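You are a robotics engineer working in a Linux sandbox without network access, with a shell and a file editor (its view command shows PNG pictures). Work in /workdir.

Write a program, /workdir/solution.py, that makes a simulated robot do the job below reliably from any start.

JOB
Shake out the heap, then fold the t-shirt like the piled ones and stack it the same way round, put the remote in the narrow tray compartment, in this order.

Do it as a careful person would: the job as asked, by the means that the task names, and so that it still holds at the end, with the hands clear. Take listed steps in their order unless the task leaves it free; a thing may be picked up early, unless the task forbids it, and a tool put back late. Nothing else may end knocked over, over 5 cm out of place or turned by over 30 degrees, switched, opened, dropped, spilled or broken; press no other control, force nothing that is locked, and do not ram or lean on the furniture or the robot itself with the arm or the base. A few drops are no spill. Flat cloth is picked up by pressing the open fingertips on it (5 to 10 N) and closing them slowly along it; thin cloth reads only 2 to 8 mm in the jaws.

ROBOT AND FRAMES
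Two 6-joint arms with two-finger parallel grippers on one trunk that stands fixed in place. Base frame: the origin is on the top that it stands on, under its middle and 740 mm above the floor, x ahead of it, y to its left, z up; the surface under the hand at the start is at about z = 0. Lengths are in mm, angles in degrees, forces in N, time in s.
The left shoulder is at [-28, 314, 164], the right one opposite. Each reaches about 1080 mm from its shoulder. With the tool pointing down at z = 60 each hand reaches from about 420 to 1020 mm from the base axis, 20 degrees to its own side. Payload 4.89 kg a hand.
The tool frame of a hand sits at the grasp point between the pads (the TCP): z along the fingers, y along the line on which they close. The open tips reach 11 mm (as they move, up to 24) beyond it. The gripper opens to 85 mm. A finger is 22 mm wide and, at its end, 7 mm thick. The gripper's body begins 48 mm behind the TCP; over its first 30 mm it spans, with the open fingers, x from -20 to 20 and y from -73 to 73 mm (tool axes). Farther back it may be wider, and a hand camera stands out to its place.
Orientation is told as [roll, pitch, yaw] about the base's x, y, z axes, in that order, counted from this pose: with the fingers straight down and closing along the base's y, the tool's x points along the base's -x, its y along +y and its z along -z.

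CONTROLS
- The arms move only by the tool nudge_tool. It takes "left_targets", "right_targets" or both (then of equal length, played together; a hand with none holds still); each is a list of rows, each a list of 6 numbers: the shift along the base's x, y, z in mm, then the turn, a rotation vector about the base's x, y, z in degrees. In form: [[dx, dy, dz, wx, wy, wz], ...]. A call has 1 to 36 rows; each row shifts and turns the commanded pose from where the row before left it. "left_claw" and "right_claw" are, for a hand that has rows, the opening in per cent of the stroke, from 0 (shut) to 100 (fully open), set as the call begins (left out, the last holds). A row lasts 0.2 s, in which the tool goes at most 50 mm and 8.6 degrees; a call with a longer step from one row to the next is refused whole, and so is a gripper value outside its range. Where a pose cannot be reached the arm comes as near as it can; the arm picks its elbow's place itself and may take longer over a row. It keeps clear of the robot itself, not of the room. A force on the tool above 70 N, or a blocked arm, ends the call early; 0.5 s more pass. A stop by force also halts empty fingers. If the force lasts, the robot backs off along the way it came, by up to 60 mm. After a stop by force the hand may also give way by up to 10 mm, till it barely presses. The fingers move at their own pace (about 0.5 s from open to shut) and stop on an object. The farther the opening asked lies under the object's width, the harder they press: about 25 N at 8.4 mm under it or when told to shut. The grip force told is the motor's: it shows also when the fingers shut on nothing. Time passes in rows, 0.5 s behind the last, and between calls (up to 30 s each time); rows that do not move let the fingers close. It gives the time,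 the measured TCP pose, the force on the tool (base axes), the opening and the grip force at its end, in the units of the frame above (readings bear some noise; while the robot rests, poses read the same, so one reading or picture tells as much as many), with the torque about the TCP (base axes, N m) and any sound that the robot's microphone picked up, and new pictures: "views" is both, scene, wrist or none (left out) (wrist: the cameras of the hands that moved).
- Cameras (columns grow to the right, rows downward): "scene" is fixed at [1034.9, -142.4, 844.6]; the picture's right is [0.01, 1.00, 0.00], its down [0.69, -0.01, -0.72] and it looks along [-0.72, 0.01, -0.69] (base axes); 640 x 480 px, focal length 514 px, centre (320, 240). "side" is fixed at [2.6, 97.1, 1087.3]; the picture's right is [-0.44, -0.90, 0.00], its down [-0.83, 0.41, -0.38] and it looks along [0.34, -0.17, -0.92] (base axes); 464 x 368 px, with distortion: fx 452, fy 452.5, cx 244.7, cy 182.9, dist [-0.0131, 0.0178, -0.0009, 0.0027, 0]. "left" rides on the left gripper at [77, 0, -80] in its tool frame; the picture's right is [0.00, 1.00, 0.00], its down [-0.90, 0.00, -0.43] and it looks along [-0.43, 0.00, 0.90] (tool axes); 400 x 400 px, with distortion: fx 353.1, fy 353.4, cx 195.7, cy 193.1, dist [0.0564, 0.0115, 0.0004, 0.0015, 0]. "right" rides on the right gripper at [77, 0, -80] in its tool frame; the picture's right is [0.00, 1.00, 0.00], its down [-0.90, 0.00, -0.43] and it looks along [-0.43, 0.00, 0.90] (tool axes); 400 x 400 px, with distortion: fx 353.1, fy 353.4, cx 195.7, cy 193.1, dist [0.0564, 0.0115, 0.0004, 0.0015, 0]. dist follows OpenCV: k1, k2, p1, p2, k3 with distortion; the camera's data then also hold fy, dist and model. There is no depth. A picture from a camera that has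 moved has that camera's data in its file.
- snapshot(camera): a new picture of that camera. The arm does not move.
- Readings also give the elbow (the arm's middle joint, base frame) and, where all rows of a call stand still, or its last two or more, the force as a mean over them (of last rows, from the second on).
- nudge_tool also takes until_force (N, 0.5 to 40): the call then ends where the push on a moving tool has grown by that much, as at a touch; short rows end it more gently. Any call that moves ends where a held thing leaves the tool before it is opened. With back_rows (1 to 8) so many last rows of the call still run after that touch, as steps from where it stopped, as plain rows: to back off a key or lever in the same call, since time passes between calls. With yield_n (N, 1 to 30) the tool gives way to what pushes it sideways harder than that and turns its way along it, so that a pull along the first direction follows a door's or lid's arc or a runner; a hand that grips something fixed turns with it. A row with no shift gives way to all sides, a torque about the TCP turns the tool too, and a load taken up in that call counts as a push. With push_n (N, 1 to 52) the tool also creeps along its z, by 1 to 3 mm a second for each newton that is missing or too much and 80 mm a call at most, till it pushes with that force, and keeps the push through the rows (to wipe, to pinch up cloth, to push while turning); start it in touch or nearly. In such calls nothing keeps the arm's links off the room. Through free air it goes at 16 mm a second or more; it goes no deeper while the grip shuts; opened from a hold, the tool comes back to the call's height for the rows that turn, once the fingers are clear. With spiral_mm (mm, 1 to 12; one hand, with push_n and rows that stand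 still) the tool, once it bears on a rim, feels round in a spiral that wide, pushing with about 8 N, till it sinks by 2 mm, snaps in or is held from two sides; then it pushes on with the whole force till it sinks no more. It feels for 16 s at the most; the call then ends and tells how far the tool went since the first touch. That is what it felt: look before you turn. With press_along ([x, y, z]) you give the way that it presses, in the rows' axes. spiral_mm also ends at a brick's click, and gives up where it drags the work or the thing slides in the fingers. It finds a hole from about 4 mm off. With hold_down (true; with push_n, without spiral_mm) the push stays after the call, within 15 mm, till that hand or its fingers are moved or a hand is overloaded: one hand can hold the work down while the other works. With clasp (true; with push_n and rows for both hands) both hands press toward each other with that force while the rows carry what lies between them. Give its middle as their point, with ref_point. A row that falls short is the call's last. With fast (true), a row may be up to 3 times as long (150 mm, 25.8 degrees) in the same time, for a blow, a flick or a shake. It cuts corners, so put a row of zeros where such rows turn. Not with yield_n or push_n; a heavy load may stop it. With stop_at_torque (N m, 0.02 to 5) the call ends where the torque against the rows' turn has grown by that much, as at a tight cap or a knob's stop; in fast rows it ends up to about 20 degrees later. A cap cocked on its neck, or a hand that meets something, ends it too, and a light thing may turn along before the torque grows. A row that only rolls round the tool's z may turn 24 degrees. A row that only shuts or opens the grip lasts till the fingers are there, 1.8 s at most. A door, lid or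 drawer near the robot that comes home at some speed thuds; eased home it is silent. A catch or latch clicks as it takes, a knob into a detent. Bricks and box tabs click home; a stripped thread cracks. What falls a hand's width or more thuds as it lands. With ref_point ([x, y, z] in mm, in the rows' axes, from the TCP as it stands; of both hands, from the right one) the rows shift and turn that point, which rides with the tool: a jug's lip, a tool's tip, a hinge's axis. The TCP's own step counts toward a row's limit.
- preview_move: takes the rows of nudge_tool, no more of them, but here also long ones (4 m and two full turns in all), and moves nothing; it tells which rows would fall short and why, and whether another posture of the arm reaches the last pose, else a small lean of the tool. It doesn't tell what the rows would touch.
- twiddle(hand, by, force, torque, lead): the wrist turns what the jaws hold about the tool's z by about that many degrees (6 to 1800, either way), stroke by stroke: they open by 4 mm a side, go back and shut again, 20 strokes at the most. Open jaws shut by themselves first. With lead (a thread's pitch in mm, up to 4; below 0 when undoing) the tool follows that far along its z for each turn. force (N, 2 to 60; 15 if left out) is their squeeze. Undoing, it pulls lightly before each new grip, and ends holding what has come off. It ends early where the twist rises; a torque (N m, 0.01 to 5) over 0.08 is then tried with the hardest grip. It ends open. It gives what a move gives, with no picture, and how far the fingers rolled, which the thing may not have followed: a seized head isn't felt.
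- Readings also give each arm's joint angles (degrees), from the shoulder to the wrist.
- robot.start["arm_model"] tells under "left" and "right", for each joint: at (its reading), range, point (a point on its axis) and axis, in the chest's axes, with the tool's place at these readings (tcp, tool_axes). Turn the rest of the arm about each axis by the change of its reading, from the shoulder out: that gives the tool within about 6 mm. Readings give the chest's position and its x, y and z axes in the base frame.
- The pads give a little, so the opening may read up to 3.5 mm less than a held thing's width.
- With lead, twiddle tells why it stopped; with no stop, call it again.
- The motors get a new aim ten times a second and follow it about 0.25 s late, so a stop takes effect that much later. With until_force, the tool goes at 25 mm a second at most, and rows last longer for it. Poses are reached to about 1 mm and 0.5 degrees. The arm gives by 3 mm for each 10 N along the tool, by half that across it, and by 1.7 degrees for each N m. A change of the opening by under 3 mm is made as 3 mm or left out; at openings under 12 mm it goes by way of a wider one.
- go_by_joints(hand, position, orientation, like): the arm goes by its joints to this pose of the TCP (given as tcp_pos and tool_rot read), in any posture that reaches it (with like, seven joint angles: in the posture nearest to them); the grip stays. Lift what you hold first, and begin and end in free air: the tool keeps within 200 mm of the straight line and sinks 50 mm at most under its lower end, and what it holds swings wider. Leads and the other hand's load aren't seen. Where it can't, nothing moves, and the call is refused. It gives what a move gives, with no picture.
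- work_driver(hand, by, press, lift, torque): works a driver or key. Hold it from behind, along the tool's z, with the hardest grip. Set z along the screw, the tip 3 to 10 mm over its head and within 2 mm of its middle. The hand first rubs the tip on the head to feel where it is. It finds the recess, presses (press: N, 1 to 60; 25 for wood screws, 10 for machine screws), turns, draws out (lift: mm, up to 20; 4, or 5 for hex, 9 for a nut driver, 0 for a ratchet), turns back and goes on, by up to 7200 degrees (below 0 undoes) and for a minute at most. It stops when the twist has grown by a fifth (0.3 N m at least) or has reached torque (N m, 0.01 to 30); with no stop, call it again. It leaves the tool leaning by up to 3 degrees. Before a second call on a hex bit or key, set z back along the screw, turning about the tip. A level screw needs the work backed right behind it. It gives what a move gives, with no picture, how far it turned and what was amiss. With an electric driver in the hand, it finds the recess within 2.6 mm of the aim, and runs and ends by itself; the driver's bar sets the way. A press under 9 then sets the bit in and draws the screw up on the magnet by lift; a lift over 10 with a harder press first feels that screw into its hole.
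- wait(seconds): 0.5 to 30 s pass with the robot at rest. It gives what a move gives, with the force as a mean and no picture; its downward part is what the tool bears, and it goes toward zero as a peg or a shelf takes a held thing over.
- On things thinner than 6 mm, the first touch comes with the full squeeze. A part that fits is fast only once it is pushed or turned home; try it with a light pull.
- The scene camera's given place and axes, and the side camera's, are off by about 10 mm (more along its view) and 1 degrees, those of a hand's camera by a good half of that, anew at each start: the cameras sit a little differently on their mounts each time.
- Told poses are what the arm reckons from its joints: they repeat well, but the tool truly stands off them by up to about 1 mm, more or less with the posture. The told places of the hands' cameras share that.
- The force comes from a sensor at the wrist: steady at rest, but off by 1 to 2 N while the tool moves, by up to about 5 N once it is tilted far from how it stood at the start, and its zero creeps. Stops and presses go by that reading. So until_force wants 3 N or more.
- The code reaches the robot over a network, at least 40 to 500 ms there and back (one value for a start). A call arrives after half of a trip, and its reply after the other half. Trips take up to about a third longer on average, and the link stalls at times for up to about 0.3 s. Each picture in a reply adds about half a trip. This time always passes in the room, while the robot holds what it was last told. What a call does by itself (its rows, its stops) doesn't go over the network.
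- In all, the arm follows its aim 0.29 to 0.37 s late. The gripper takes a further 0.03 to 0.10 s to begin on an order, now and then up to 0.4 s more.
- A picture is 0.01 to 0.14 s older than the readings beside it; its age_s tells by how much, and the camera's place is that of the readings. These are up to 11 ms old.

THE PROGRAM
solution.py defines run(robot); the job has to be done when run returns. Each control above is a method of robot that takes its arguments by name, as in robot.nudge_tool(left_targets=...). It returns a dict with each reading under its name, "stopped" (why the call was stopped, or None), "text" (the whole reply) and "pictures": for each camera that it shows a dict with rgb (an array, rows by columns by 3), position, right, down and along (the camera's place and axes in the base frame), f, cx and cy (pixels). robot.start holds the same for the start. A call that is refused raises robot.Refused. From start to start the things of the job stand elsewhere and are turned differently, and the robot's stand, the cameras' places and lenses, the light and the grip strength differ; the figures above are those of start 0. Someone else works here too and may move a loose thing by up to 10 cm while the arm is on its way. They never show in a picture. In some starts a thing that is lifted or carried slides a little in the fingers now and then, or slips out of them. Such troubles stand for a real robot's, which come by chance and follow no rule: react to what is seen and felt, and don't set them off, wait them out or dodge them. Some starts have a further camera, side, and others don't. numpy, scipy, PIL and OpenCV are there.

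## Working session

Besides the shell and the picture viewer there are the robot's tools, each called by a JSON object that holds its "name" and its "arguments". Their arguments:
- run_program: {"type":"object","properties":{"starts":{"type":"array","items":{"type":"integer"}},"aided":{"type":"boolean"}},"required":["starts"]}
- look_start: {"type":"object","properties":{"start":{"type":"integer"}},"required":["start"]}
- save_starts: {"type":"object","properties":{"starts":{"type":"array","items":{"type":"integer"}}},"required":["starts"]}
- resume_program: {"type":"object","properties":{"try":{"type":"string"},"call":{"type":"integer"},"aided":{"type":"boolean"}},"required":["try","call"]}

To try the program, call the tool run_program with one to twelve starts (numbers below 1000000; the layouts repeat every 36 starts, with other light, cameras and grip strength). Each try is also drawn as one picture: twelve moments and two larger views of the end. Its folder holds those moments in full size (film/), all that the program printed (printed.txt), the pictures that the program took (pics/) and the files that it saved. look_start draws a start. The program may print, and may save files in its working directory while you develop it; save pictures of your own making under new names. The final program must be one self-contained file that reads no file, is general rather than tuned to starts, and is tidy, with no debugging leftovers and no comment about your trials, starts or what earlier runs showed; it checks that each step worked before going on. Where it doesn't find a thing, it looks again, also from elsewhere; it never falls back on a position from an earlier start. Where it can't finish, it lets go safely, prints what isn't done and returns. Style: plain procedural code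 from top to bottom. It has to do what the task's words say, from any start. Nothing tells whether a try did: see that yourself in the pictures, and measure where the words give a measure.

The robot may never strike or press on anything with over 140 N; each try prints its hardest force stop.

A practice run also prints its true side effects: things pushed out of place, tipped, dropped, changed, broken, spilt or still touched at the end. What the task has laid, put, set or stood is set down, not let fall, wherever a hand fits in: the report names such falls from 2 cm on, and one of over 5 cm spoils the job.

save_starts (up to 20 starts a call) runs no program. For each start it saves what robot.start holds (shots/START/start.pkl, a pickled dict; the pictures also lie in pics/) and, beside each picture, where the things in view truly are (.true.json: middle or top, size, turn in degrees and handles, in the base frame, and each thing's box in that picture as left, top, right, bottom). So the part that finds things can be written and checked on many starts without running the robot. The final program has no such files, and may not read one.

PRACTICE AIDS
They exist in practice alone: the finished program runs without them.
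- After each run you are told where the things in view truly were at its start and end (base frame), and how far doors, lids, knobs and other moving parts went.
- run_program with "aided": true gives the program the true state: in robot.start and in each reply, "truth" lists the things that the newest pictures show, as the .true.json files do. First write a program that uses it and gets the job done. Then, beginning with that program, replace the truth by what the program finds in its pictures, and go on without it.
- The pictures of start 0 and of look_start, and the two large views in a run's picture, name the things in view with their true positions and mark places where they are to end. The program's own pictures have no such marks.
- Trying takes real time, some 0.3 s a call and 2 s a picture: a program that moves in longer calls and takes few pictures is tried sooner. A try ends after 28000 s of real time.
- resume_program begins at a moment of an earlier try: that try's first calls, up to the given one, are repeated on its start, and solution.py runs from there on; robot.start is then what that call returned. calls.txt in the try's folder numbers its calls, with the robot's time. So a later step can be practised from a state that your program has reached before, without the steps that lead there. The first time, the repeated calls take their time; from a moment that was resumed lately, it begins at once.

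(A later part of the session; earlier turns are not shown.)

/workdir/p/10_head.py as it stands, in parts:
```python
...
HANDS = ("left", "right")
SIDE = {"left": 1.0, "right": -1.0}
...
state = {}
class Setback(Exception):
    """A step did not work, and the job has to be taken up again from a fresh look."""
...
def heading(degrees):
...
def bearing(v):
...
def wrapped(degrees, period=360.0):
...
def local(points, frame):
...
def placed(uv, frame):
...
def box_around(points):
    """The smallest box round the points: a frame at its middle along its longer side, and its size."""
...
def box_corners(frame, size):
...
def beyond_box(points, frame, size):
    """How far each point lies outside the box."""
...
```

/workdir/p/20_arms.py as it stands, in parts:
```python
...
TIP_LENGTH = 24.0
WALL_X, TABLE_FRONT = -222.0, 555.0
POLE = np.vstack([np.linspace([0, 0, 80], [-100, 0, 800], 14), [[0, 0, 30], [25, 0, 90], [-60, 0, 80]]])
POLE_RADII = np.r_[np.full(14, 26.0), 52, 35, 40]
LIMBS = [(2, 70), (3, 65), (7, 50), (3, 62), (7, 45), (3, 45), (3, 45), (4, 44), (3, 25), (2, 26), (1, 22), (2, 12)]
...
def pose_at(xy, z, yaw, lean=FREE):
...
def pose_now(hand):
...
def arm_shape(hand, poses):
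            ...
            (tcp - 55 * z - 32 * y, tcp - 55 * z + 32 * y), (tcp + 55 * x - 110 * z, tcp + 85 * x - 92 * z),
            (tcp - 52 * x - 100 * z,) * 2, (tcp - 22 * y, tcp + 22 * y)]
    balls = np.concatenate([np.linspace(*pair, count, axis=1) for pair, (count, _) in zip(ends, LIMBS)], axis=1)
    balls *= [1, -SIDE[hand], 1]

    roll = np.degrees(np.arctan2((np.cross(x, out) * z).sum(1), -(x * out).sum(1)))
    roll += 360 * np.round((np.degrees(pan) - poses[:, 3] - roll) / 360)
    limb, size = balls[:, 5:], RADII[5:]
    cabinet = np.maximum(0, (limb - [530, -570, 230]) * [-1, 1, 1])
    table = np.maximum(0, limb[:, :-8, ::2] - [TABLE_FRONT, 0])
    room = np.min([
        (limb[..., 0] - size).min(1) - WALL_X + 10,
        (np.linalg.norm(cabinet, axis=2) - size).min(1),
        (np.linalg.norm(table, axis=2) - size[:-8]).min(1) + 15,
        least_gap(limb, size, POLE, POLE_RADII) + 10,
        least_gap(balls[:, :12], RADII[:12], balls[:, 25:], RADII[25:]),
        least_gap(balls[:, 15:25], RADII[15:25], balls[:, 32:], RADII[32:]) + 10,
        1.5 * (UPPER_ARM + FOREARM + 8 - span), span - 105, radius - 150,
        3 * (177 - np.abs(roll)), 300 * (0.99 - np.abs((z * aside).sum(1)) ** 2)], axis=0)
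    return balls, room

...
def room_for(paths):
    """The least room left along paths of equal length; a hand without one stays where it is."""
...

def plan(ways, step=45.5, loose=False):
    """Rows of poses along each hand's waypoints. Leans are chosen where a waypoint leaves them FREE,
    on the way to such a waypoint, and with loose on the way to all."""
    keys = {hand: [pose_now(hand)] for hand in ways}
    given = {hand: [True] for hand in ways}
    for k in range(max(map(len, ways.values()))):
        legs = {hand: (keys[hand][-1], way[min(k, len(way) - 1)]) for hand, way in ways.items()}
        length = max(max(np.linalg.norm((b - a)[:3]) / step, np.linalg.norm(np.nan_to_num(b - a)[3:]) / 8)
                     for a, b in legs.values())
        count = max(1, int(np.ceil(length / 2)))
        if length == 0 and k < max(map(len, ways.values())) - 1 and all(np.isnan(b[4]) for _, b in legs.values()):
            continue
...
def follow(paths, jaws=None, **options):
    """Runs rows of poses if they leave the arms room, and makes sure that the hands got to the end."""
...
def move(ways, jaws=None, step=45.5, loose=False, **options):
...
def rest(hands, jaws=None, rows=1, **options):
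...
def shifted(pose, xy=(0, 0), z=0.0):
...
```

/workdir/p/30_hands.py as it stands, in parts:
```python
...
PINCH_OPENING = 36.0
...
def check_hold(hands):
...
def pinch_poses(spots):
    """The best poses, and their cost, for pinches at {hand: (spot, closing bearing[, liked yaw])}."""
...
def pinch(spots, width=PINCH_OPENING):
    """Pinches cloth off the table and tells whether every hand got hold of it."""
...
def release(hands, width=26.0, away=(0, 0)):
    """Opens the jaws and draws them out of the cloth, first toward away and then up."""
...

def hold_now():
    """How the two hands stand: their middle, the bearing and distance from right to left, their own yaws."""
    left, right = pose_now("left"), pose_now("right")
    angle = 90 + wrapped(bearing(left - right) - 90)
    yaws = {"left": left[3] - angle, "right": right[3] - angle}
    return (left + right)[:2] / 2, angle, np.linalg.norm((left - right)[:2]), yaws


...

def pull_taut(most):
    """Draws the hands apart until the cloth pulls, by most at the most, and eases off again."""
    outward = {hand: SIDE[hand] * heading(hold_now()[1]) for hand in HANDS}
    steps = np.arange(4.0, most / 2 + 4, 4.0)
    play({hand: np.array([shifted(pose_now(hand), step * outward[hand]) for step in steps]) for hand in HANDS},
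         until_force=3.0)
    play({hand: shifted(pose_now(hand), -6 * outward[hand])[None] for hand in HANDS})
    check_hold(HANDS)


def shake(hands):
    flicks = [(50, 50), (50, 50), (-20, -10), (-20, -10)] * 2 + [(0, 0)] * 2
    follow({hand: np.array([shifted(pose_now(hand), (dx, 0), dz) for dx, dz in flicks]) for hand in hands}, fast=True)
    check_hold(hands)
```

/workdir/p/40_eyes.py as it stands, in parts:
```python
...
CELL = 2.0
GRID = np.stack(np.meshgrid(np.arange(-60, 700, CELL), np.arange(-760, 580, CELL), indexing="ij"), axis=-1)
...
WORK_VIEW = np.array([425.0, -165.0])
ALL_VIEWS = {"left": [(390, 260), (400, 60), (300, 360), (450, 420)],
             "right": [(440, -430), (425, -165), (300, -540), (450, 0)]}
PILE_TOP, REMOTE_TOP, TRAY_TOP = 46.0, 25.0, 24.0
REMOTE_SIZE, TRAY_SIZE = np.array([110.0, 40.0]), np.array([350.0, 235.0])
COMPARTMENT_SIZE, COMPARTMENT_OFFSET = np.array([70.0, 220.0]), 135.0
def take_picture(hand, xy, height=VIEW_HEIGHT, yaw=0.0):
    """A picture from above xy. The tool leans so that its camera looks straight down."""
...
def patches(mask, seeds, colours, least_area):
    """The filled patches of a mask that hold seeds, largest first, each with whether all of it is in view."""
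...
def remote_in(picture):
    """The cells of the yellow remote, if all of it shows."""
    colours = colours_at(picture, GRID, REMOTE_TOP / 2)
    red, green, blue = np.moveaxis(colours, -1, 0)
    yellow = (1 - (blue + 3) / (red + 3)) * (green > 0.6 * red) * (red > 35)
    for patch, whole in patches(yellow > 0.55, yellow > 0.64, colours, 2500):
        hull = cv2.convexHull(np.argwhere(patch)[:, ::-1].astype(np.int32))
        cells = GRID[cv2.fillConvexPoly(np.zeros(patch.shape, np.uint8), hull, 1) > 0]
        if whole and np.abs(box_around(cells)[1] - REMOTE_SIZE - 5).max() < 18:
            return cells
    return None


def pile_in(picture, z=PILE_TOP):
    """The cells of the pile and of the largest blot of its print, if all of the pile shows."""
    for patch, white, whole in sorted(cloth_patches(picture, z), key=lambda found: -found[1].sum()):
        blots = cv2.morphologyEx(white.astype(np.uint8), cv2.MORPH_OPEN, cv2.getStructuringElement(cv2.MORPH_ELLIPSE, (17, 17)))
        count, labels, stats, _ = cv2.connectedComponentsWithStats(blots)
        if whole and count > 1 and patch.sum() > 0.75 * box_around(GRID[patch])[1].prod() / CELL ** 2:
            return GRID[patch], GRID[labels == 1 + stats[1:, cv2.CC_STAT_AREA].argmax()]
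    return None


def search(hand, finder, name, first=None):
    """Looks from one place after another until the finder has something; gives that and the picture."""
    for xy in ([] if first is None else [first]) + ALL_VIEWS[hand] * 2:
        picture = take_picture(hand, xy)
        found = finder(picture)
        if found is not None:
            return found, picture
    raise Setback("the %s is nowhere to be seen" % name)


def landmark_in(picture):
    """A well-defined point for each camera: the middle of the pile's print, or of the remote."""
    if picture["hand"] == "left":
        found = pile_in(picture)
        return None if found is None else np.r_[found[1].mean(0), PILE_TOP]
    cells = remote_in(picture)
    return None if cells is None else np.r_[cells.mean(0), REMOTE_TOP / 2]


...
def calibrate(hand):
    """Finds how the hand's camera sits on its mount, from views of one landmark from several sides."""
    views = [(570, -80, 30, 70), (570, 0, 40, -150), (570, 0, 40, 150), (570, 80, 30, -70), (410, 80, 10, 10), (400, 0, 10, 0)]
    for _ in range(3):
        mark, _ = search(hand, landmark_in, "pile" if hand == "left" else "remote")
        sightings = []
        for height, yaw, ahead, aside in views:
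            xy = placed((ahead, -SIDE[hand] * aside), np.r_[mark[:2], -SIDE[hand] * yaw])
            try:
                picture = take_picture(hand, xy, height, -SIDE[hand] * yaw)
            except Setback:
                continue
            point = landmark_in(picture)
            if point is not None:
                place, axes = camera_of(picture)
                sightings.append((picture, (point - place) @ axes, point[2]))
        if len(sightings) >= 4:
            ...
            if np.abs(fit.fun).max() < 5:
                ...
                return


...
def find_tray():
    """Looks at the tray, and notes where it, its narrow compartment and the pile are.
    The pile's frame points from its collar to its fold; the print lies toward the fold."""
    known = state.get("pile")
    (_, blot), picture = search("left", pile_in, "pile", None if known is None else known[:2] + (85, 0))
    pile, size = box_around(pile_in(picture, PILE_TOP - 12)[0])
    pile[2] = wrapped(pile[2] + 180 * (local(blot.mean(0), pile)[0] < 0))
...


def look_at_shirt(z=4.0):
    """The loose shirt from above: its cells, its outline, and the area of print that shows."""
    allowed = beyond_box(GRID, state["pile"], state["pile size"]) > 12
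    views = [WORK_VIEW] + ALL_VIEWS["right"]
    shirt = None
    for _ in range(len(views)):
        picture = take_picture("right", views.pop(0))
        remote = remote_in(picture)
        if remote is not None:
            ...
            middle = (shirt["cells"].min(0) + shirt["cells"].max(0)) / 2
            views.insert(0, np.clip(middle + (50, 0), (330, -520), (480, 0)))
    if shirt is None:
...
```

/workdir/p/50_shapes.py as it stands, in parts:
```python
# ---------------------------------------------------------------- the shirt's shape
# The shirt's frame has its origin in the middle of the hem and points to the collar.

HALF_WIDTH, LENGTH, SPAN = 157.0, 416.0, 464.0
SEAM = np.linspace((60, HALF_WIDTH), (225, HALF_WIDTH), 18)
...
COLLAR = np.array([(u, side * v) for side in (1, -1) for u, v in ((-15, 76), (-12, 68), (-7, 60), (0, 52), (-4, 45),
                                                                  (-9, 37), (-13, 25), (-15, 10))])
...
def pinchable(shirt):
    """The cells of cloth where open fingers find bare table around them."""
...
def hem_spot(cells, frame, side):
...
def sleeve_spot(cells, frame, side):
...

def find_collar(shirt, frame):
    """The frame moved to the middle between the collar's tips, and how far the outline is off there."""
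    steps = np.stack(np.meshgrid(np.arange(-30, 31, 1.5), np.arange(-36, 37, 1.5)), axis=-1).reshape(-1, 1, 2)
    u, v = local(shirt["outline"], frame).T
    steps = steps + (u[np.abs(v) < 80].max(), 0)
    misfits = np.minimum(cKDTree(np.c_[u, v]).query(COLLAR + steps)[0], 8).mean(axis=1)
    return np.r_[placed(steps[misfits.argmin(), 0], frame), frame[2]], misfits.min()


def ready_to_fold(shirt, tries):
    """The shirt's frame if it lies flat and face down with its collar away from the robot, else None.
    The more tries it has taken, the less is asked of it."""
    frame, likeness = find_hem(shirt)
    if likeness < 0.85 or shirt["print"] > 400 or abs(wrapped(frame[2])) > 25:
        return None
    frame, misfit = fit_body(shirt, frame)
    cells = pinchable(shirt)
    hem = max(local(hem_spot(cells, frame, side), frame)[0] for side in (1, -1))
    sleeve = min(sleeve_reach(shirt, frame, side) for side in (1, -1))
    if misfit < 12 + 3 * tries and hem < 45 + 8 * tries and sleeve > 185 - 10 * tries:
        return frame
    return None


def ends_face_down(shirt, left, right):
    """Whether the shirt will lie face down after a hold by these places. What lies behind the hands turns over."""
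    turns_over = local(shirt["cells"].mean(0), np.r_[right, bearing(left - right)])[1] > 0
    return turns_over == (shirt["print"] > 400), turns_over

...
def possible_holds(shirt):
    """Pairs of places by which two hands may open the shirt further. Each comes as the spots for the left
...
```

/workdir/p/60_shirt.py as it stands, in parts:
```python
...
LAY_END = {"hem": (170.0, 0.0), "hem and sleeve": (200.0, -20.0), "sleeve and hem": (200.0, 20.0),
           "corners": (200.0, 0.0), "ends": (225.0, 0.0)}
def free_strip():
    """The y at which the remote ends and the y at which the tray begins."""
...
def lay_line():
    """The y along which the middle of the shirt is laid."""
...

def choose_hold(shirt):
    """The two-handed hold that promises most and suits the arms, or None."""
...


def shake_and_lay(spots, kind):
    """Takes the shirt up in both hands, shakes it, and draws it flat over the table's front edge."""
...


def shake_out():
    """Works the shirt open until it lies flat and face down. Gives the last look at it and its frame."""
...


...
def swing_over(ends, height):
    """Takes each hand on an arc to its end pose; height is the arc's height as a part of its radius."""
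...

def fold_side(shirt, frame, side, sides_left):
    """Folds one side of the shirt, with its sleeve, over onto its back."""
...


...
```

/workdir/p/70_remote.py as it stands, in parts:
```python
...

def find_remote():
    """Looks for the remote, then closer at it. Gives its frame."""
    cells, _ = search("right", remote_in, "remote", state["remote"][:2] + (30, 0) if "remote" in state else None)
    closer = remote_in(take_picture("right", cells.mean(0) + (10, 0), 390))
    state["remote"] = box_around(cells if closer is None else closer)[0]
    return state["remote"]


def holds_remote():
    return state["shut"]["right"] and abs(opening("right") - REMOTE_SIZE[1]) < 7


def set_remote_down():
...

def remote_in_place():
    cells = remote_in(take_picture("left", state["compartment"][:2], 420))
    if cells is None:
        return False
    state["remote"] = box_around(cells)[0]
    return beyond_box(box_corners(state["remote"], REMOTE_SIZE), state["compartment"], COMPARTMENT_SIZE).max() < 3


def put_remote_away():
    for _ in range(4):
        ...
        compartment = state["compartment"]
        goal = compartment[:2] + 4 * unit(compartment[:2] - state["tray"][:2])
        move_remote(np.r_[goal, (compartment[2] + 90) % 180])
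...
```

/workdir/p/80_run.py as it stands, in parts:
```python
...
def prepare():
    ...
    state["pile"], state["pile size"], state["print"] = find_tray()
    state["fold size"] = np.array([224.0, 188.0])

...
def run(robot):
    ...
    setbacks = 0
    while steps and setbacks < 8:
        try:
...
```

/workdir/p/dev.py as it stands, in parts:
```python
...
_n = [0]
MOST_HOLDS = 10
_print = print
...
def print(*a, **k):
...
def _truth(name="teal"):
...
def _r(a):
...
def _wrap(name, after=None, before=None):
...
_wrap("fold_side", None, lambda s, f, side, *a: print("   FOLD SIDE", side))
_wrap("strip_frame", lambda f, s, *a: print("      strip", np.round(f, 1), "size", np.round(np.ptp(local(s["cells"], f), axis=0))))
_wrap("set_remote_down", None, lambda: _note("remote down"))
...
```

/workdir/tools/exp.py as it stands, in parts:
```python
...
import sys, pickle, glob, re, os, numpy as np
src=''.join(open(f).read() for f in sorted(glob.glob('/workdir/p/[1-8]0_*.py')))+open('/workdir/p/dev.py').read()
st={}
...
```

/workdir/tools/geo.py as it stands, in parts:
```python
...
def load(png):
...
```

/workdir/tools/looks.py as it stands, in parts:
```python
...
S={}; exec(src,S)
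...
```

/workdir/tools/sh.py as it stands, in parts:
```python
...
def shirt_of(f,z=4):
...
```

View /workdir/viz/a.png

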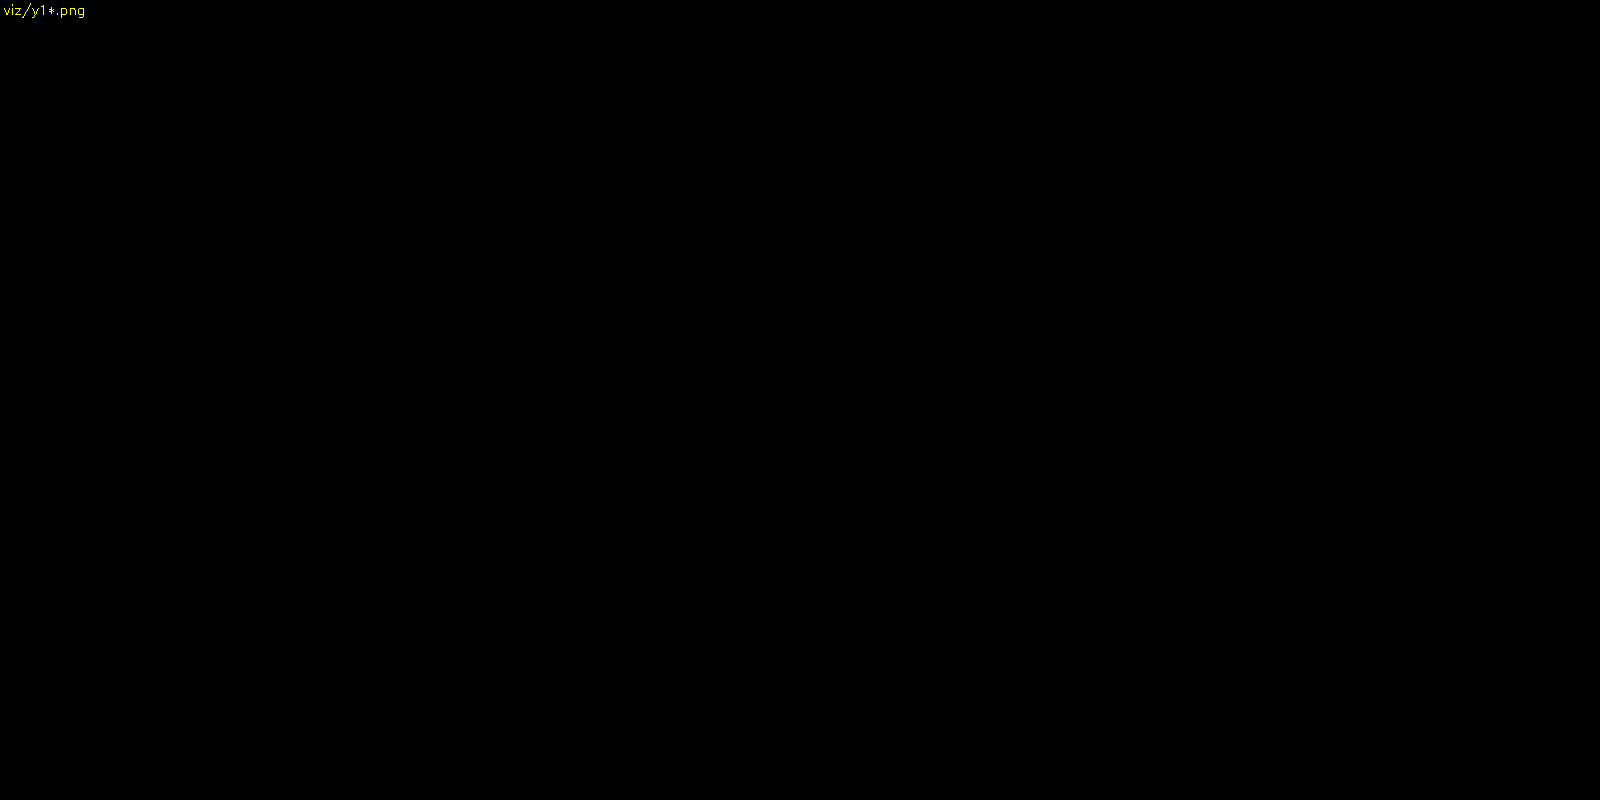

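```bash
cd /workdir && ls runs/013_start7/pics | grep left.png | tr '\n' ' '; python3 - <<'E'
import sys; sys.path.insert(0,'tools')
from sh import *
import geo
d=pickle.load(open('runs/013_start7/tray03.pkl','rb')); S['state'].update(d['state'])
for k in range(105,135):
    try: p=geo.load('runs/013_start7/pics/%03d_left.png'%k)
    except Exception as e: continue
    p['hand']='left'; c=S['remote_in'](p); print(k,p['position'], c is None or S['box_around'](c))
    col=S['colours_at'](p,S['GRID'],12.5); r,g,b=np.moveaxis(col,-1,0); y=(1-(b+3)/(r+3))*(g>.6*r)*(r>35)
    cv2.imwrite('viz/y%d.png'%k,np.hstack([p['rgb'][...,::-1],cv2.resize(np.dstack([np.nan_to_num(y).clip(0,1)*255,(y>.55)*255,(y>.64)*255])[210:310,450:550].astype(np.uint8),(400,400),interpolation=0)]))
E
python3 tools/mont.py viz/a.png 2 700 viz/y1*.png; rm viz/y1*.png; sed -n 116,128p runs/013_start7/calls.txt | cut -c1-200
```

```text
000_left.png 002_left.png 005_left.png 008_left.png 010_left.png 013_left.png 015_left.png 018_left.png 043_left.png 127_left.png 141_left.png 156_left.png 158_left.png 174_left.png 189_left.png 204_left.png 220_left.png 235_left.png 250_left.png 265_left.png 127 [379.6, 219.6, 583.9] True
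116 300.9 s nudge_tool
117 304.3 s nudge_tool
118 306.4 s nudge_tool
119 311.8 s nudge_tool
120 315.1 s nudge_tool
121 316.4 s nudge_tool
122 318.0 s nudge_tool
123 322.5 s nudge_tool
124 323.6 s nudge_tool
125 325.8 s nudge_tool
126 326.8 s nudge_tool
127 329.7 s nudge_tool
128 330.8 s nudge_tool
```

View /workdir/viz/a.png

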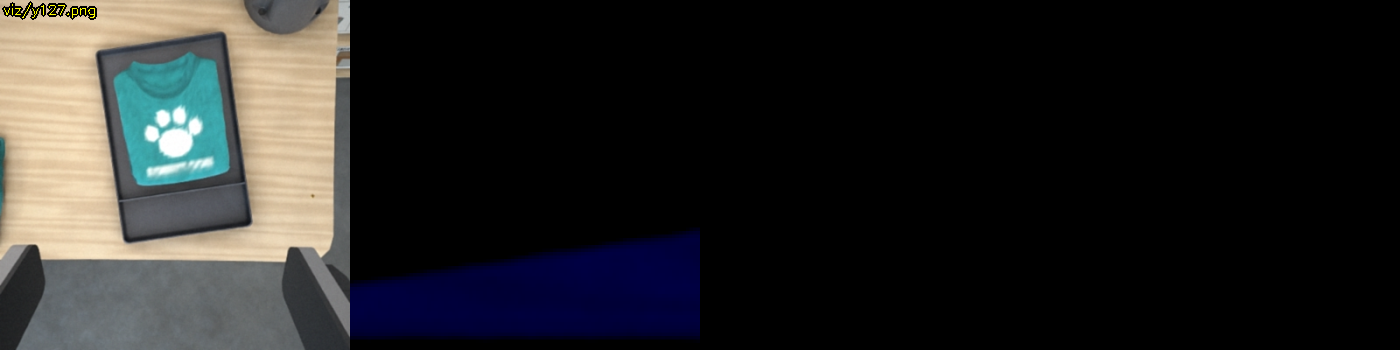

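```bash
cd /workdir && python3 - <<'E'
import sys; sys.path.insert(0,'tools')
from sh import *
import geo
d=pickle.load(open('runs/013_start7/tray03.pkl','rb')); S['state'].update(d['state'])
for k in (156,158):
    p=geo.load('runs/013_start7/pics/%03d_left.png'%k)
    p['hand']='left'; c=S['remote_in'](p); print(k,p['position'], c is None or S['box_around'](c), S['state']['compartment'])
    if c is not None: print(S['beyond_box'](S['box_corners'](S['box_around'](c)[0],S['REMOTE_SIZE']),S['state']['compartment'],S['COMPARTMENT_SIZE']))
    col=S['colours_at'](p,S['GRID'],12.5); r,g,b=np.moveaxis(col,-1,0); y=(1-(b+3)/(r+3))*(g>.6*r)*(r>35)
    cv2.imwrite('viz/y%d.png'%k,np.hstack([p['rgb'][...,::-1],cv2.resize(np.dstack([np.nan_to_num(y).clip(0,1)*255,(y>.55)*255,(y>.64)*255])[210:310,450:550].astype(np.uint8),(400,400),interpolation=0)]))
E
python3 tools/mont.py viz/a.png 2 700 viz/y1*.png; rm viz/y1*.png
```

```text
156 [461.5, 241.3, 419.6] True [460.70013252 242.75955011   8.70696163]
158 [378.0, 219.7, 583.6] (array([467.97543335, 246.27049255,  95.19442892]), array([115.3425293 ,  45.99215698])) [460.70013252 242.75955011   8.70696163]
[-10.68430293  -3.94494754 -26.13019562 -19.39084024]
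```

View /workdir/viz/a.png

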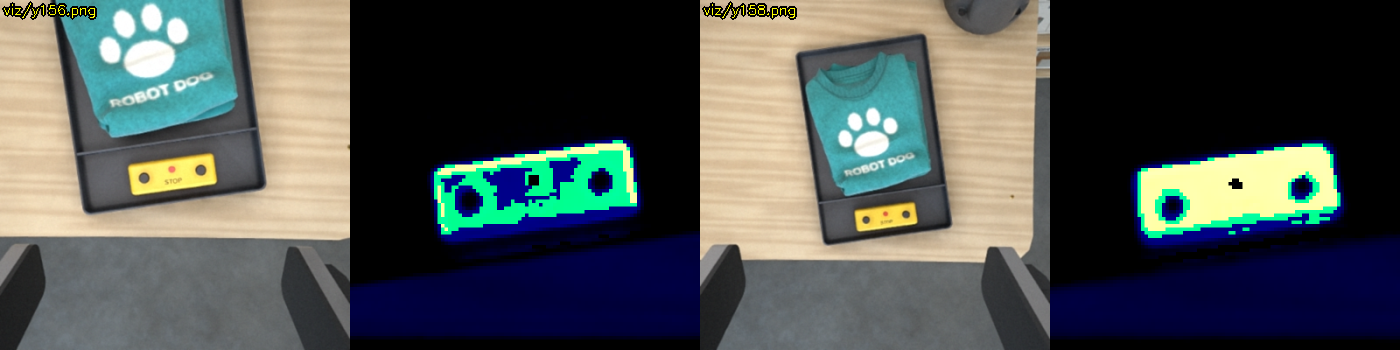

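```bash
cd /workdir && python3 - <<'E'
def sub(f,*pairs):
    s=open(f).read()
    for a,b in zip(pairs[::2],pairs[1::2]):
        assert s.count(a)==1,(f,a,s.count(a))
        s=s.replace(a,b)
    open(f,'w').write(s)
open('/workdir/tools/sub.py','w').write('''def sub(f,*pairs):
    s=open(f).read()
    for a,b in zip(pairs[::2],pairs[1::2]):
        assert s.count(a)==1,(f,a,s.count(a))
        s=s.replace(a,b)
    open(f,'w').write(s)
def between(f,a,b,new):
    s=open(f).read(); i=s.index(a); j=s.index(b,i) if b else len(s)
    open(f,'w').write(s[:i]+new+s[j:])
''')
import sys; sys.path.insert(0,'tools')
from sub import *
sub('p/20_arms.py','''    cabinet = np.maximum(0, (limb - [530, -570, 230]) * [-1, 1, 1])
''','''    cabinet = np.maximum(0, (limb - CABINET[:, None, None]) * [-1, 1, 1])
''','(np.linalg.norm(cabinet, axis=2) - size).min(1),','(np.linalg.norm(cabinet, axis=3) - size).min((0, 2)),',
'WALL_X, TABLE_FRONT = -222.0, 555.0\n','WALL_X, TABLE_FRONT = -222.0, 555.0\nCABINET = np.array([(550.0, -640.0, 235.0), (485.0, -720.0, 140.0)])\n',
'def plan(ways, step=45.5, loose=False):','def plan(ways, step=45.5, loose=False, starts=None):',
'keys = {hand: [pose_now(hand)] for hand in ways}','keys = {hand: [starts[hand] if starts else pose_now(hand)] for hand in ways}')

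between('p/30_hands.py','def hold_now','def pull_taut','''def hold_now(poses=None):
    """How the two hands stand: their middle, the bearing and distance from right to left, their own yaws."""
    left, right = (poses[hand] if poses else pose_now(hand) for hand in HANDS)
    angle = 90 + wrapped(bearing(left - right) - 90)
    yaws = {"left": left[3] - angle, "right": right[3] - angle}
    return (left + right)[:2] / 2, angle, np.linalg.norm((left - right)[:2]), yaws


def carrying(stations, width=None, step=45.5, starts=None):
    """The paths that carry cloth between the hands through stations (middle, height, bearing from right to left)."""
    _, _, width_now, yaws = hold_now(starts)
    reach = (width or width_now) / 2
    return plan({hand: [pose_at(np.array(middle) + SIDE[hand] * heading(angle) * reach, z, yaws[hand] + angle)
                        for middle, z, angle in stations] for hand in HANDS}, step, starts=starts)


def carry(stations, width=None, step=45.5):
    follow(carrying(stations, width, step))
    check_hold(HANDS)


''')
between('p/30_hands.py','def shake','# ------','''def shake(hands):
    """Flicks the hands up and down twice, and as far out as the arms have room for."""
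    for out in (50, 20, -20, -50):
        flicks = [(out, 50), (out, 50), (-0.4 * out, -10), (-0.4 * out, -10)] * 2 + [(0, 0)] * 2
        paths = {hand: np.array([shifted(pose_now(hand), (dx, 0), dz) for dx, dz in flicks]) for hand in hands}
        if room_for(paths).min() > 20:
            follow(paths, fast=True)
            break
    check_hold(hands)


''')
between('p/40_eyes.py','    for patch, whole in patches(yellow','def pile_in','''    for least in (0.55, 0.49, 0.43):
        for patch, whole in patches(yellow > least, yellow > least + 0.07, colours, 2500):
            hull = cv2.convexHull(np.argwhere(patch)[:, ::-1].astype(np.int32))
            cells = GRID[cv2.fillConvexPoly(np.zeros(patch.shape, np.uint8), hull, 1) > 0]
            if whole and np.abs(box_around(cells)[1] - REMOTE_SIZE - 4).max() < 13:
                return cells
    return None


''')
between('p/40_eyes.py','def search','def landmark_in','''def try_picture(hand, *view):
    """A picture, or None where the arm cannot take it."""
    try:
        return take_picture(hand, *view)
    except Setback:
        return None


def search(views, finder, name):
    """Looks from one (hand, place) after another until the finder has something; gives that and the picture."""
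    for view in views * 2:
        picture = try_picture(*view)
        found = picture and finder(picture)
        if found is not None:
            return found, picture
    raise Setback("the %s is nowhere to be seen" % name)


''')
sub('p/40_eyes.py','''ALL_VIEWS = {"left": [(390, 260), (400, 60), (300, 360), (450, 420)],
             "right": [(440, -430), (425, -165), (300, -540), (450, 0)]}''','''VIEWS = {"left": [("left", xy) for xy in ((390, 260), (400, 60), (300, 360), (450, 420))],
         "right": [("right", xy) for xy in ((440, -430), (425, -165), (300, -540), (400, -20))]}''',
'search(hand, landmark_in,','search(VIEWS[hand], landmark_in,',
'''            try:
                picture = take_picture(hand, xy, height, -SIDE[hand] * yaw)
            except Setback:
                continue
            point = landmark_in(picture)
''','''            picture = try_picture(hand, xy, height, -SIDE[hand] * yaw)
            point = picture and landmark_in(picture)
''',
'''    known = state.get("pile")
    (_, blot), picture = search("left", pile_in, "pile", None if known is None else known[:2] + (85, 0))
''','''    first = [("left", state["pile"][:2] + (85, 0))] if "pile" in state else []
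    (_, blot), picture = search(first + VIEWS["left"], pile_in, "pile")
''',
'''    views = [WORK_VIEW] + ALL_VIEWS["right"]
''','''    views = [("right", WORK_VIEW)] + VIEWS["right"] + VIEWS["left"]
''','''        picture = take_picture("right", views.pop(0))
''','''        picture = try_picture(*views.pop(0))
        if picture is None:
            continue
''','views.insert(0, np.clip(middle + (50, 0), (330, -520), (480, 0)))','views.insert(0, ("right", np.clip(middle + (50, 0), (330, -520), (470, -60))))')

between('p/50_shapes.py','def find_collar','def ready_to_fold','''def find_collar(shirt, frame):
    """The frame moved so that it has the collar in its middle."""
    u, v = local(shirt["outline"], frame).T
    steps = np.stack(np.meshgrid(np.arange(-15, 16, 1.5), np.arange(-36, 37, 1.5)), axis=-1).reshape(-1, 1, 2)
    steps = steps + (u[np.abs(v) < 80].max(), 0)
    misfits = np.minimum(cKDTree(np.c_[u, v]).query(COLLAR + steps)[0], 7).mean(axis=1)
    return np.r_[placed(steps[misfits.argmin(), 0] - (LENGTH, 0), frame), frame[2]]


def edge_line(shirt, frame, side, begin=70, end=375):
    """How far out the shirt's edge on this side runs at begin and at end, taken as a straight line."""
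    u, v = local(shirt["cells"], frame).T
    marks = np.linspace(begin, end, 12)
    reaches = [np.max(side * v, where=np.abs(u - mark) < 6, initial=0) + CELL / 2 for mark in marks]
    return np.polyval(np.polyfit(marks, reaches, 1), (begin, end))


def along_creases(shirt, frame, sides):
    """The frame turned so that it runs along the creases of these sides, with the collar in its middle."""
    for _ in range(2):
        frame = find_collar(shirt, frame)
        slant = np.mean([side * (np.diff(edge_line(shirt, frame, side))[0] - TAPER) for side in sides]) / 305
        angle = frame[2] + np.degrees(slant)
        frame = np.r_[placed((LENGTH, 0), frame) - LENGTH * heading(angle), angle]
    return frame


''')
sub('p/50_shapes.py','HALF_WIDTH, LENGTH, SPAN = 157.0, 416.0, 464.0','HALF_WIDTH, LENGTH, SPAN = 157.0, 420.0, 476.0\nTAPER = 5.0')

between('p/60_shirt.py','def choose_hold','def shake_out','''def lifting(kind, starts=None):
    """The paths by which both hands take the shirt up and turn it to hang across the table."""
    middle, angle, width, _ = hold_now(starts)
    aloft = np.array([450, min(lay_line() + LAY_END[kind][1], free_strip()[1] - width / 2 - 45)])
    return carrying([(0.8 * middle + 0.2 * aloft, 180, angle + (90 - angle) * 0.1),
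                     (0.3 * middle + 0.7 * aloft, 430, angle + (90 - angle) * 0.55), (aloft, 450, 90)], width - 12, starts=starts)


def choose_hold(shirt):
    """The two-handed hold that promises most and that the arms can make, or None."""
    choices = []
    for left, right, kind, more in possible_holds(shirt):
        angle = 90 + wrapped(bearing(left - right) - 90)
        if abs(angle - 90) < 125 and np.linalg.norm(left - right) > 230:
            spots = {"left": (left, angle, angle - 90), "right": (right, angle, angle - 90)}
            poses, cost = pinch_poses(spots)
            choices.append((cost + 20 * more + ((angle - 90) / 70) ** 2, len(choices), spots, kind, poses))
    for cost, _, spots, kind, poses in sorted(choices)[:4]:
        if cost < 130 and room_for(lifting(kind, poses)).min() > 18:
            return spots, kind
    return None


def shake_and_lay(spots, kind):
    """Takes the shirt up in both hands, shakes it, and draws it flat over the table's front edge."""
    if not pinch(spots):
        return
    follow(lifting(kind))
    pull_taut(50 if kind == "hem" else min(150, 560 - hold_now()[2]))
    shake(HANDS)
    middle, _, width, _ = hold_now()
    end, y = LAY_END[kind][0], min(middle[1], free_strip()[1] - width / 2 - 45)
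    carry([((x, y), z, 90) for x, z in ((600, 405), (560, 305), (end + 200, 146), (end + 55, 22), (end, 7))])
    release(HANDS, 30.0, (-10, 0))
    state["last hold"] = kind


''')
between('p/60_shirt.py','def fold_side',None,'''def fold_side(shirt, frame, side, crease):
    """Folds one side of the shirt, with its sleeve, over onto its back, so far from its middle."""
    for attempt in range(3):
        if attempt:
            shirt = look_at_shirt()
            frame = find_collar(shirt, frame)
        cells = pinchable(shirt)
        spots = hem_spot(cells, frame, side), sleeve_spot(cells, frame, side)
        choices = [{"left": (spots[k], frame[2] + 90), "right": (spots[1 - k], frame[2] + 90)} for k in (0, 1)]
        choice = min(choices, key=lambda each: pinch_poses(each)[1])
        if pinch(choice):
            break
    else:
        raise Setback("the side of the shirt could not be pinched")
    ends = {}
    for hand in HANDS:
        here = pose_now(hand)
        u, v = local(here[:2], frame)
        allowance = np.interp(u, (10, 320), (7, 17))
        ends[hand] = pose_at(placed((u, 2 * side * (crease + allowance) - v), frame), 11, here[3])
    swing_over(ends, 0.8)
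    release(HANDS, 22.0, -side * 30 * heading(frame[2] + 90))


def fold_sides(shirt, frame):
    """Folds the shirt to a strip as wide as the pile, with the collar in its middle. Gives the look and the frame."""
    half = state["fold size"][1] / 2
    frame = find_collar(shirt, frame)
    fold_side(shirt, frame, 1, half)
    shirt = look_at_shirt(8.0)
    frame = along_creases(shirt, frame, (1,))
    first = edge_line(shirt, frame, 1)[1]
    if abs(first - half) > 22:
        raise Setback("the first side fold is out of place")
    fold_side(shirt, frame, -1, half + 0.3 * (half - first))
    shirt = look_at_shirt(10.0)
    frame = along_creases(shirt, frame, (1, -1))
    left, right = (edge_line(shirt, frame, side, 200, 375) for side in (1, -1))
    if np.abs(left + right - 2 * half).max() > 30 or abs(left[1] - right[1]) > 36:
        raise Setback("the side folds are out of place")
    return shirt, frame


def end_spots(shirt, frame, inset):
    """Two places to pinch at the end opposite the collar, so far inside that end."""
    u, v = local(shirt["cells"], frame).T
    across = v[u < u.min() + 60]
    spots = {}
    for hand in HANDS:
        aside = (across.min() + across.max()) / 2 + SIDE[hand] * max(55, np.ptp(across) / 2 - 22)
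        spots[hand] = placed((np.min(u, where=np.abs(v - aside) < 10, initial=u.min() + 40) + inset, aside), frame)
    return spots


def pinch_end(shirt, frame, inset, width):
    """Pinches the folded shirt at the end opposite its collar. Gives its frame."""
    for attempt in range(3):
        if attempt:
            shirt = look_at_shirt(10.0)
            frame = find_collar(shirt, frame)
        spots = end_spots(shirt, frame, inset)
        if pinch({hand: (spots[hand], frame[2], frame[2] - SIDE[hand] * 90) for hand in HANDS}, width):
            return frame
    raise Setback("the end of the shirt could not be pinched")


def fold_across(shirt, frame):
    """Folds the hem end of the strip over toward the collar."""
    frame = pinch_end(shirt, frame, 11, PINCH_OPENING)
    crease = LENGTH - state["fold size"][0] - 17
    ends = {}
    for hand in HANDS:
        here = pose_now(hand)
        u, v = local(here[:2], frame)
        lean = placed((45, SIDE[hand] * 18), frame) - frame[:2]
        ends[hand] = pose_at(placed((2 * crease - u, v), frame), 28, here[3], lean)
    swing_over(ends, 0.8)
    poses = {hand: pose_now(hand) for hand in HANDS}
    rest(HANDS, dict.fromkeys(HANDS, 22.0))
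    move({hand: [shifted(pose, 30 * heading(frame[2]), 3), pose_at(pose[:2] + 60 * heading(frame[2]), 90, pose[3])]
          for hand, pose in poses.items()})
    return frame


def folded_frame(shirt, frame):
    """The frame of the folded shirt, from its sides and its collar, and its length and width."""
    for _ in range(2):
        u, v = local(shirt["cells"], frame).T
        span = u.min() + 30, u.max() - 45
        left, right = (edge_line(shirt, frame, side, *span) for side in (1, -1))
        slant = np.diff(left - right)[0] / 2 / (span[1] - span[0])
        angle = frame[2] + np.degrees(slant)
        frame = np.r_[placed((u.max(), (left - right)[1] / 2 + 45 * slant), frame) - LENGTH * heading(angle), angle]
    return frame, np.ptp(local(shirt["cells"], frame), axis=0) + CELL


def stack(frame):
    """Lifts the folded shirt by its fold and lays it on the pile, collar first, so that it turns face up."""
    state["pile"], state["pile size"], state["print"] = find_tray()
    pile = state["pile"]
    shirt = look_at_shirt(12.0)
    frame, size = folded_frame(shirt, frame)
    if np.abs(size - state["fold size"]).max() > 30:
        raise Setback("the folded shirt is not the size of those on the pile")
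    frame = pinch_end(shirt, frame, 14, 46.0)
    middle, angle, width, _ = hold_now()
    ahead = heading(frame[2])
    across_pile = pile[2] + 90 + wrapped(angle - frame[2] - 90)
    carry([(middle + 50 * ahead, 126, angle), (middle + 130 * ahead, 226, angle), (middle + 130 * ahead + (0, 30), 280, angle),
           (placed((20, -120), pile), 290, across_pile), (placed((-112, 0), pile), 276, across_pile)], width + 4)
    end = size[0] / 2 - 28
    carry([(placed((u, 0), pile), z, across_pile) for u, z in ((-88, 221), (-8, 156), (end - 26, 91), (end, 58))], step=36)
    release(HANDS, 30.0, 8 * heading(pile[2]))


def fold_and_stack(shirt, frame):
    stack(fold_across(*fold_sides(shirt, frame)))
''')
between('p/70_remote.py','def find_remote','def holds_remote','''def find_remote():
    """Looks for the remote, then closer at it. Gives its frame."""
    known = state.get("remote")
    first = [] if known is None else [("left" if known[1] > 0 else "right", known[:2] + (30, 0))]
    cells, picture = search(first + VIEWS["right"] + VIEWS["left"], remote_in, "remote")
    picture = try_picture(picture["hand"], cells.mean(0) + (10, 0), 390)
    closer = picture and remote_in(picture)
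    state["remote"] = box_around(cells if closer is None else closer)[0]
    return state["remote"]


''')
between('p/70_remote.py','def remote_in_place','def put_remote_away','''def remote_in_place():
    state["remote"] = state["compartment"]
    return beyond_box(box_corners(find_remote(), REMOTE_SIZE), state["compartment"], COMPARTMENT_SIZE).max() < 3


''')
sub('p/70_remote.py','compartment[:2] + 4 * unit','compartment[:2] + 1.5 * unit')
sub('p/80_run.py','state["fold size"] = np.array([224.0, 188.0])','state["fold size"] = state["pile size"]',
'    while steps and setbacks < 8:','    while steps and setbacks < 12 and (state["holds left"] > 0 or steps[0][0] is not do_shirt):')
sub('p/dev.py','''_wrap("strip_frame", lambda f, s, *a: print("      strip", np.round(f, 1), "size", np.round(np.ptp(local(s["cells"], f), axis=0))))''',
'''_wrap("along_creases", lambda f, s, f0, sides: print("      CREASES", np.round(f, 1), [_r(edge_line(s, f, k)) for k in sides], "neck", [_r(local(np.array(x["neck"][:2]), f)) for x in _truth()]))
_wrap("folded_frame", lambda out, s, f: print("      BUNDLE", np.round(out[0], 1), "size", _r(out[1])))''','MOST_HOLDS = 10','MOST_HOLDS = 9')
E
./mk.sh; for s in 0 7; do python3 tools/mock.py $s 2>&1 | tail -5 | cut -c1-200; done; grep -E "CREASE|BUNDLE|HOLD|Setb|REMOTE" /tmp/mock/log.txt | cut -c1-160 | head -20
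cat > /tmp/k.py <<'E'
import sys,re; sys.path.insert(0,'/workdir/tools')
from sh import *
L=S['local']
for s,k in ((0,7),(1,6),(2,6),(3,7),(5,7),(7,4),(8,8)):
    P=[shirt_of('runs/013_start%d/look%02d.pkl'%(s,k+i)) for i in range(3)]
    fr,_=S['fit_body'](P[0][0],S['find_hem'](P[0][0])[0]); fr=S['find_collar'](P[0][0],fr)
    o=[s]
    for i,sides in enumerate(((),(1,),(1,-1))):
        if i: fr=S['along_creases'](P[i][0],fr,sides)
        o+=[round(fr[2]),'neck',np.round(L(np.array(P[i][1]['truth'][0]['neck'][:2]),fr)),[np.round(S['edge_line'](P[i][0],fr,q)).tolist() for q in sides],'|']
    print(*o)
E
python3 /tmp/k.py
```

```text
Setback in folding and stacking the shirt: the shirt is nowhere to be seen
Setback in folding and stacking the shirt: the shirt is nowhere to be seen
Setback in folding and stacking the shirt: the shirt is nowhere to be seen
Setback in folding and stacking the shirt: the shirt is nowhere to be seen
Not done: folding and stacking the shirt, putting the remote in the tray
Setback in folding and stacking the shirt: the shirt is nowhere to be seen
Setback in folding and stacking the shirt: the shirt is nowhere to be seen
Setback in folding and stacking the shirt: the shirt is nowhere to be seen
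Setback in folding and stacking the shirt: the shirt is nowhere to be seen
Not done: folding and stacking the shirt, putting the remote in the tray
   REMOTE [ 448.4 -531.5   69.4] []
      hem (array([ 336., -116., -120.]), 0.58) HOLD None
      hem (array([ 356., -448.,   84.]), 0.81) HOLD None
      hem (array([352.,  36., -92.]), 1.0) HOLD ('hem and sleeve', [490, 19], [525, -281])
      hem (array([ 176., -160.,   -8.]), 1.0) HOLD ('hem', [202, -17], [171, -309])
      hem (array([ 296., -336.,   72.]), 0.86) HOLD ('corners', [526, -144], [413, -371])
      hem (array([ 396., -100., -100.]), 0.83) HOLD ('corners', [526, -150], [191, -93])
      hem (array([ 368., -280.,   88.]), 0.6) HOLD None
Setback in folding and stacking the shirt: the shirt is nowhere to be seen
Setback in folding and stacking the shirt: the shirt is nowhere to be seen
Setback in folding and stacking the shirt: the shirt is nowhere to be seen
Setback in folding and stacking the shirt: the shirt is nowhere to be seen
Setback in folding and stacking the shirt: the shirt is nowhere to be seen
Setback in folding and stacking the shirt: the shirt is nowhere to be seen
Setback in folding and stacking the shirt: the shirt is nowhere to be seen
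Setback in folding and stacking the shirt: the shirt is nowhere to be seenTraceback (most recent call last):
  File "<stdin>", line 48, in <module>
  File "/workdir/tools/sub.py", line 8, in between
    s=open(f).read(); i=s.index(a); j=s.index(b,i) if b else len(s)
                                      ~~~~~~~^^^^^
ValueError: substring not found
Traceback (most recent call last):
  File "/tmp/k.py", line 10, in <module>
    o+=[round(fr[2]),'neck',np.round(L(np.array(P[i][1]['truth'][0]['neck'][:2]),fr)),[np.round(S['edge_line'](P[i][0],fr,q)).tolist() for q in sides],'|']
              ~~^^^
IndexError: tuple index out of range
```

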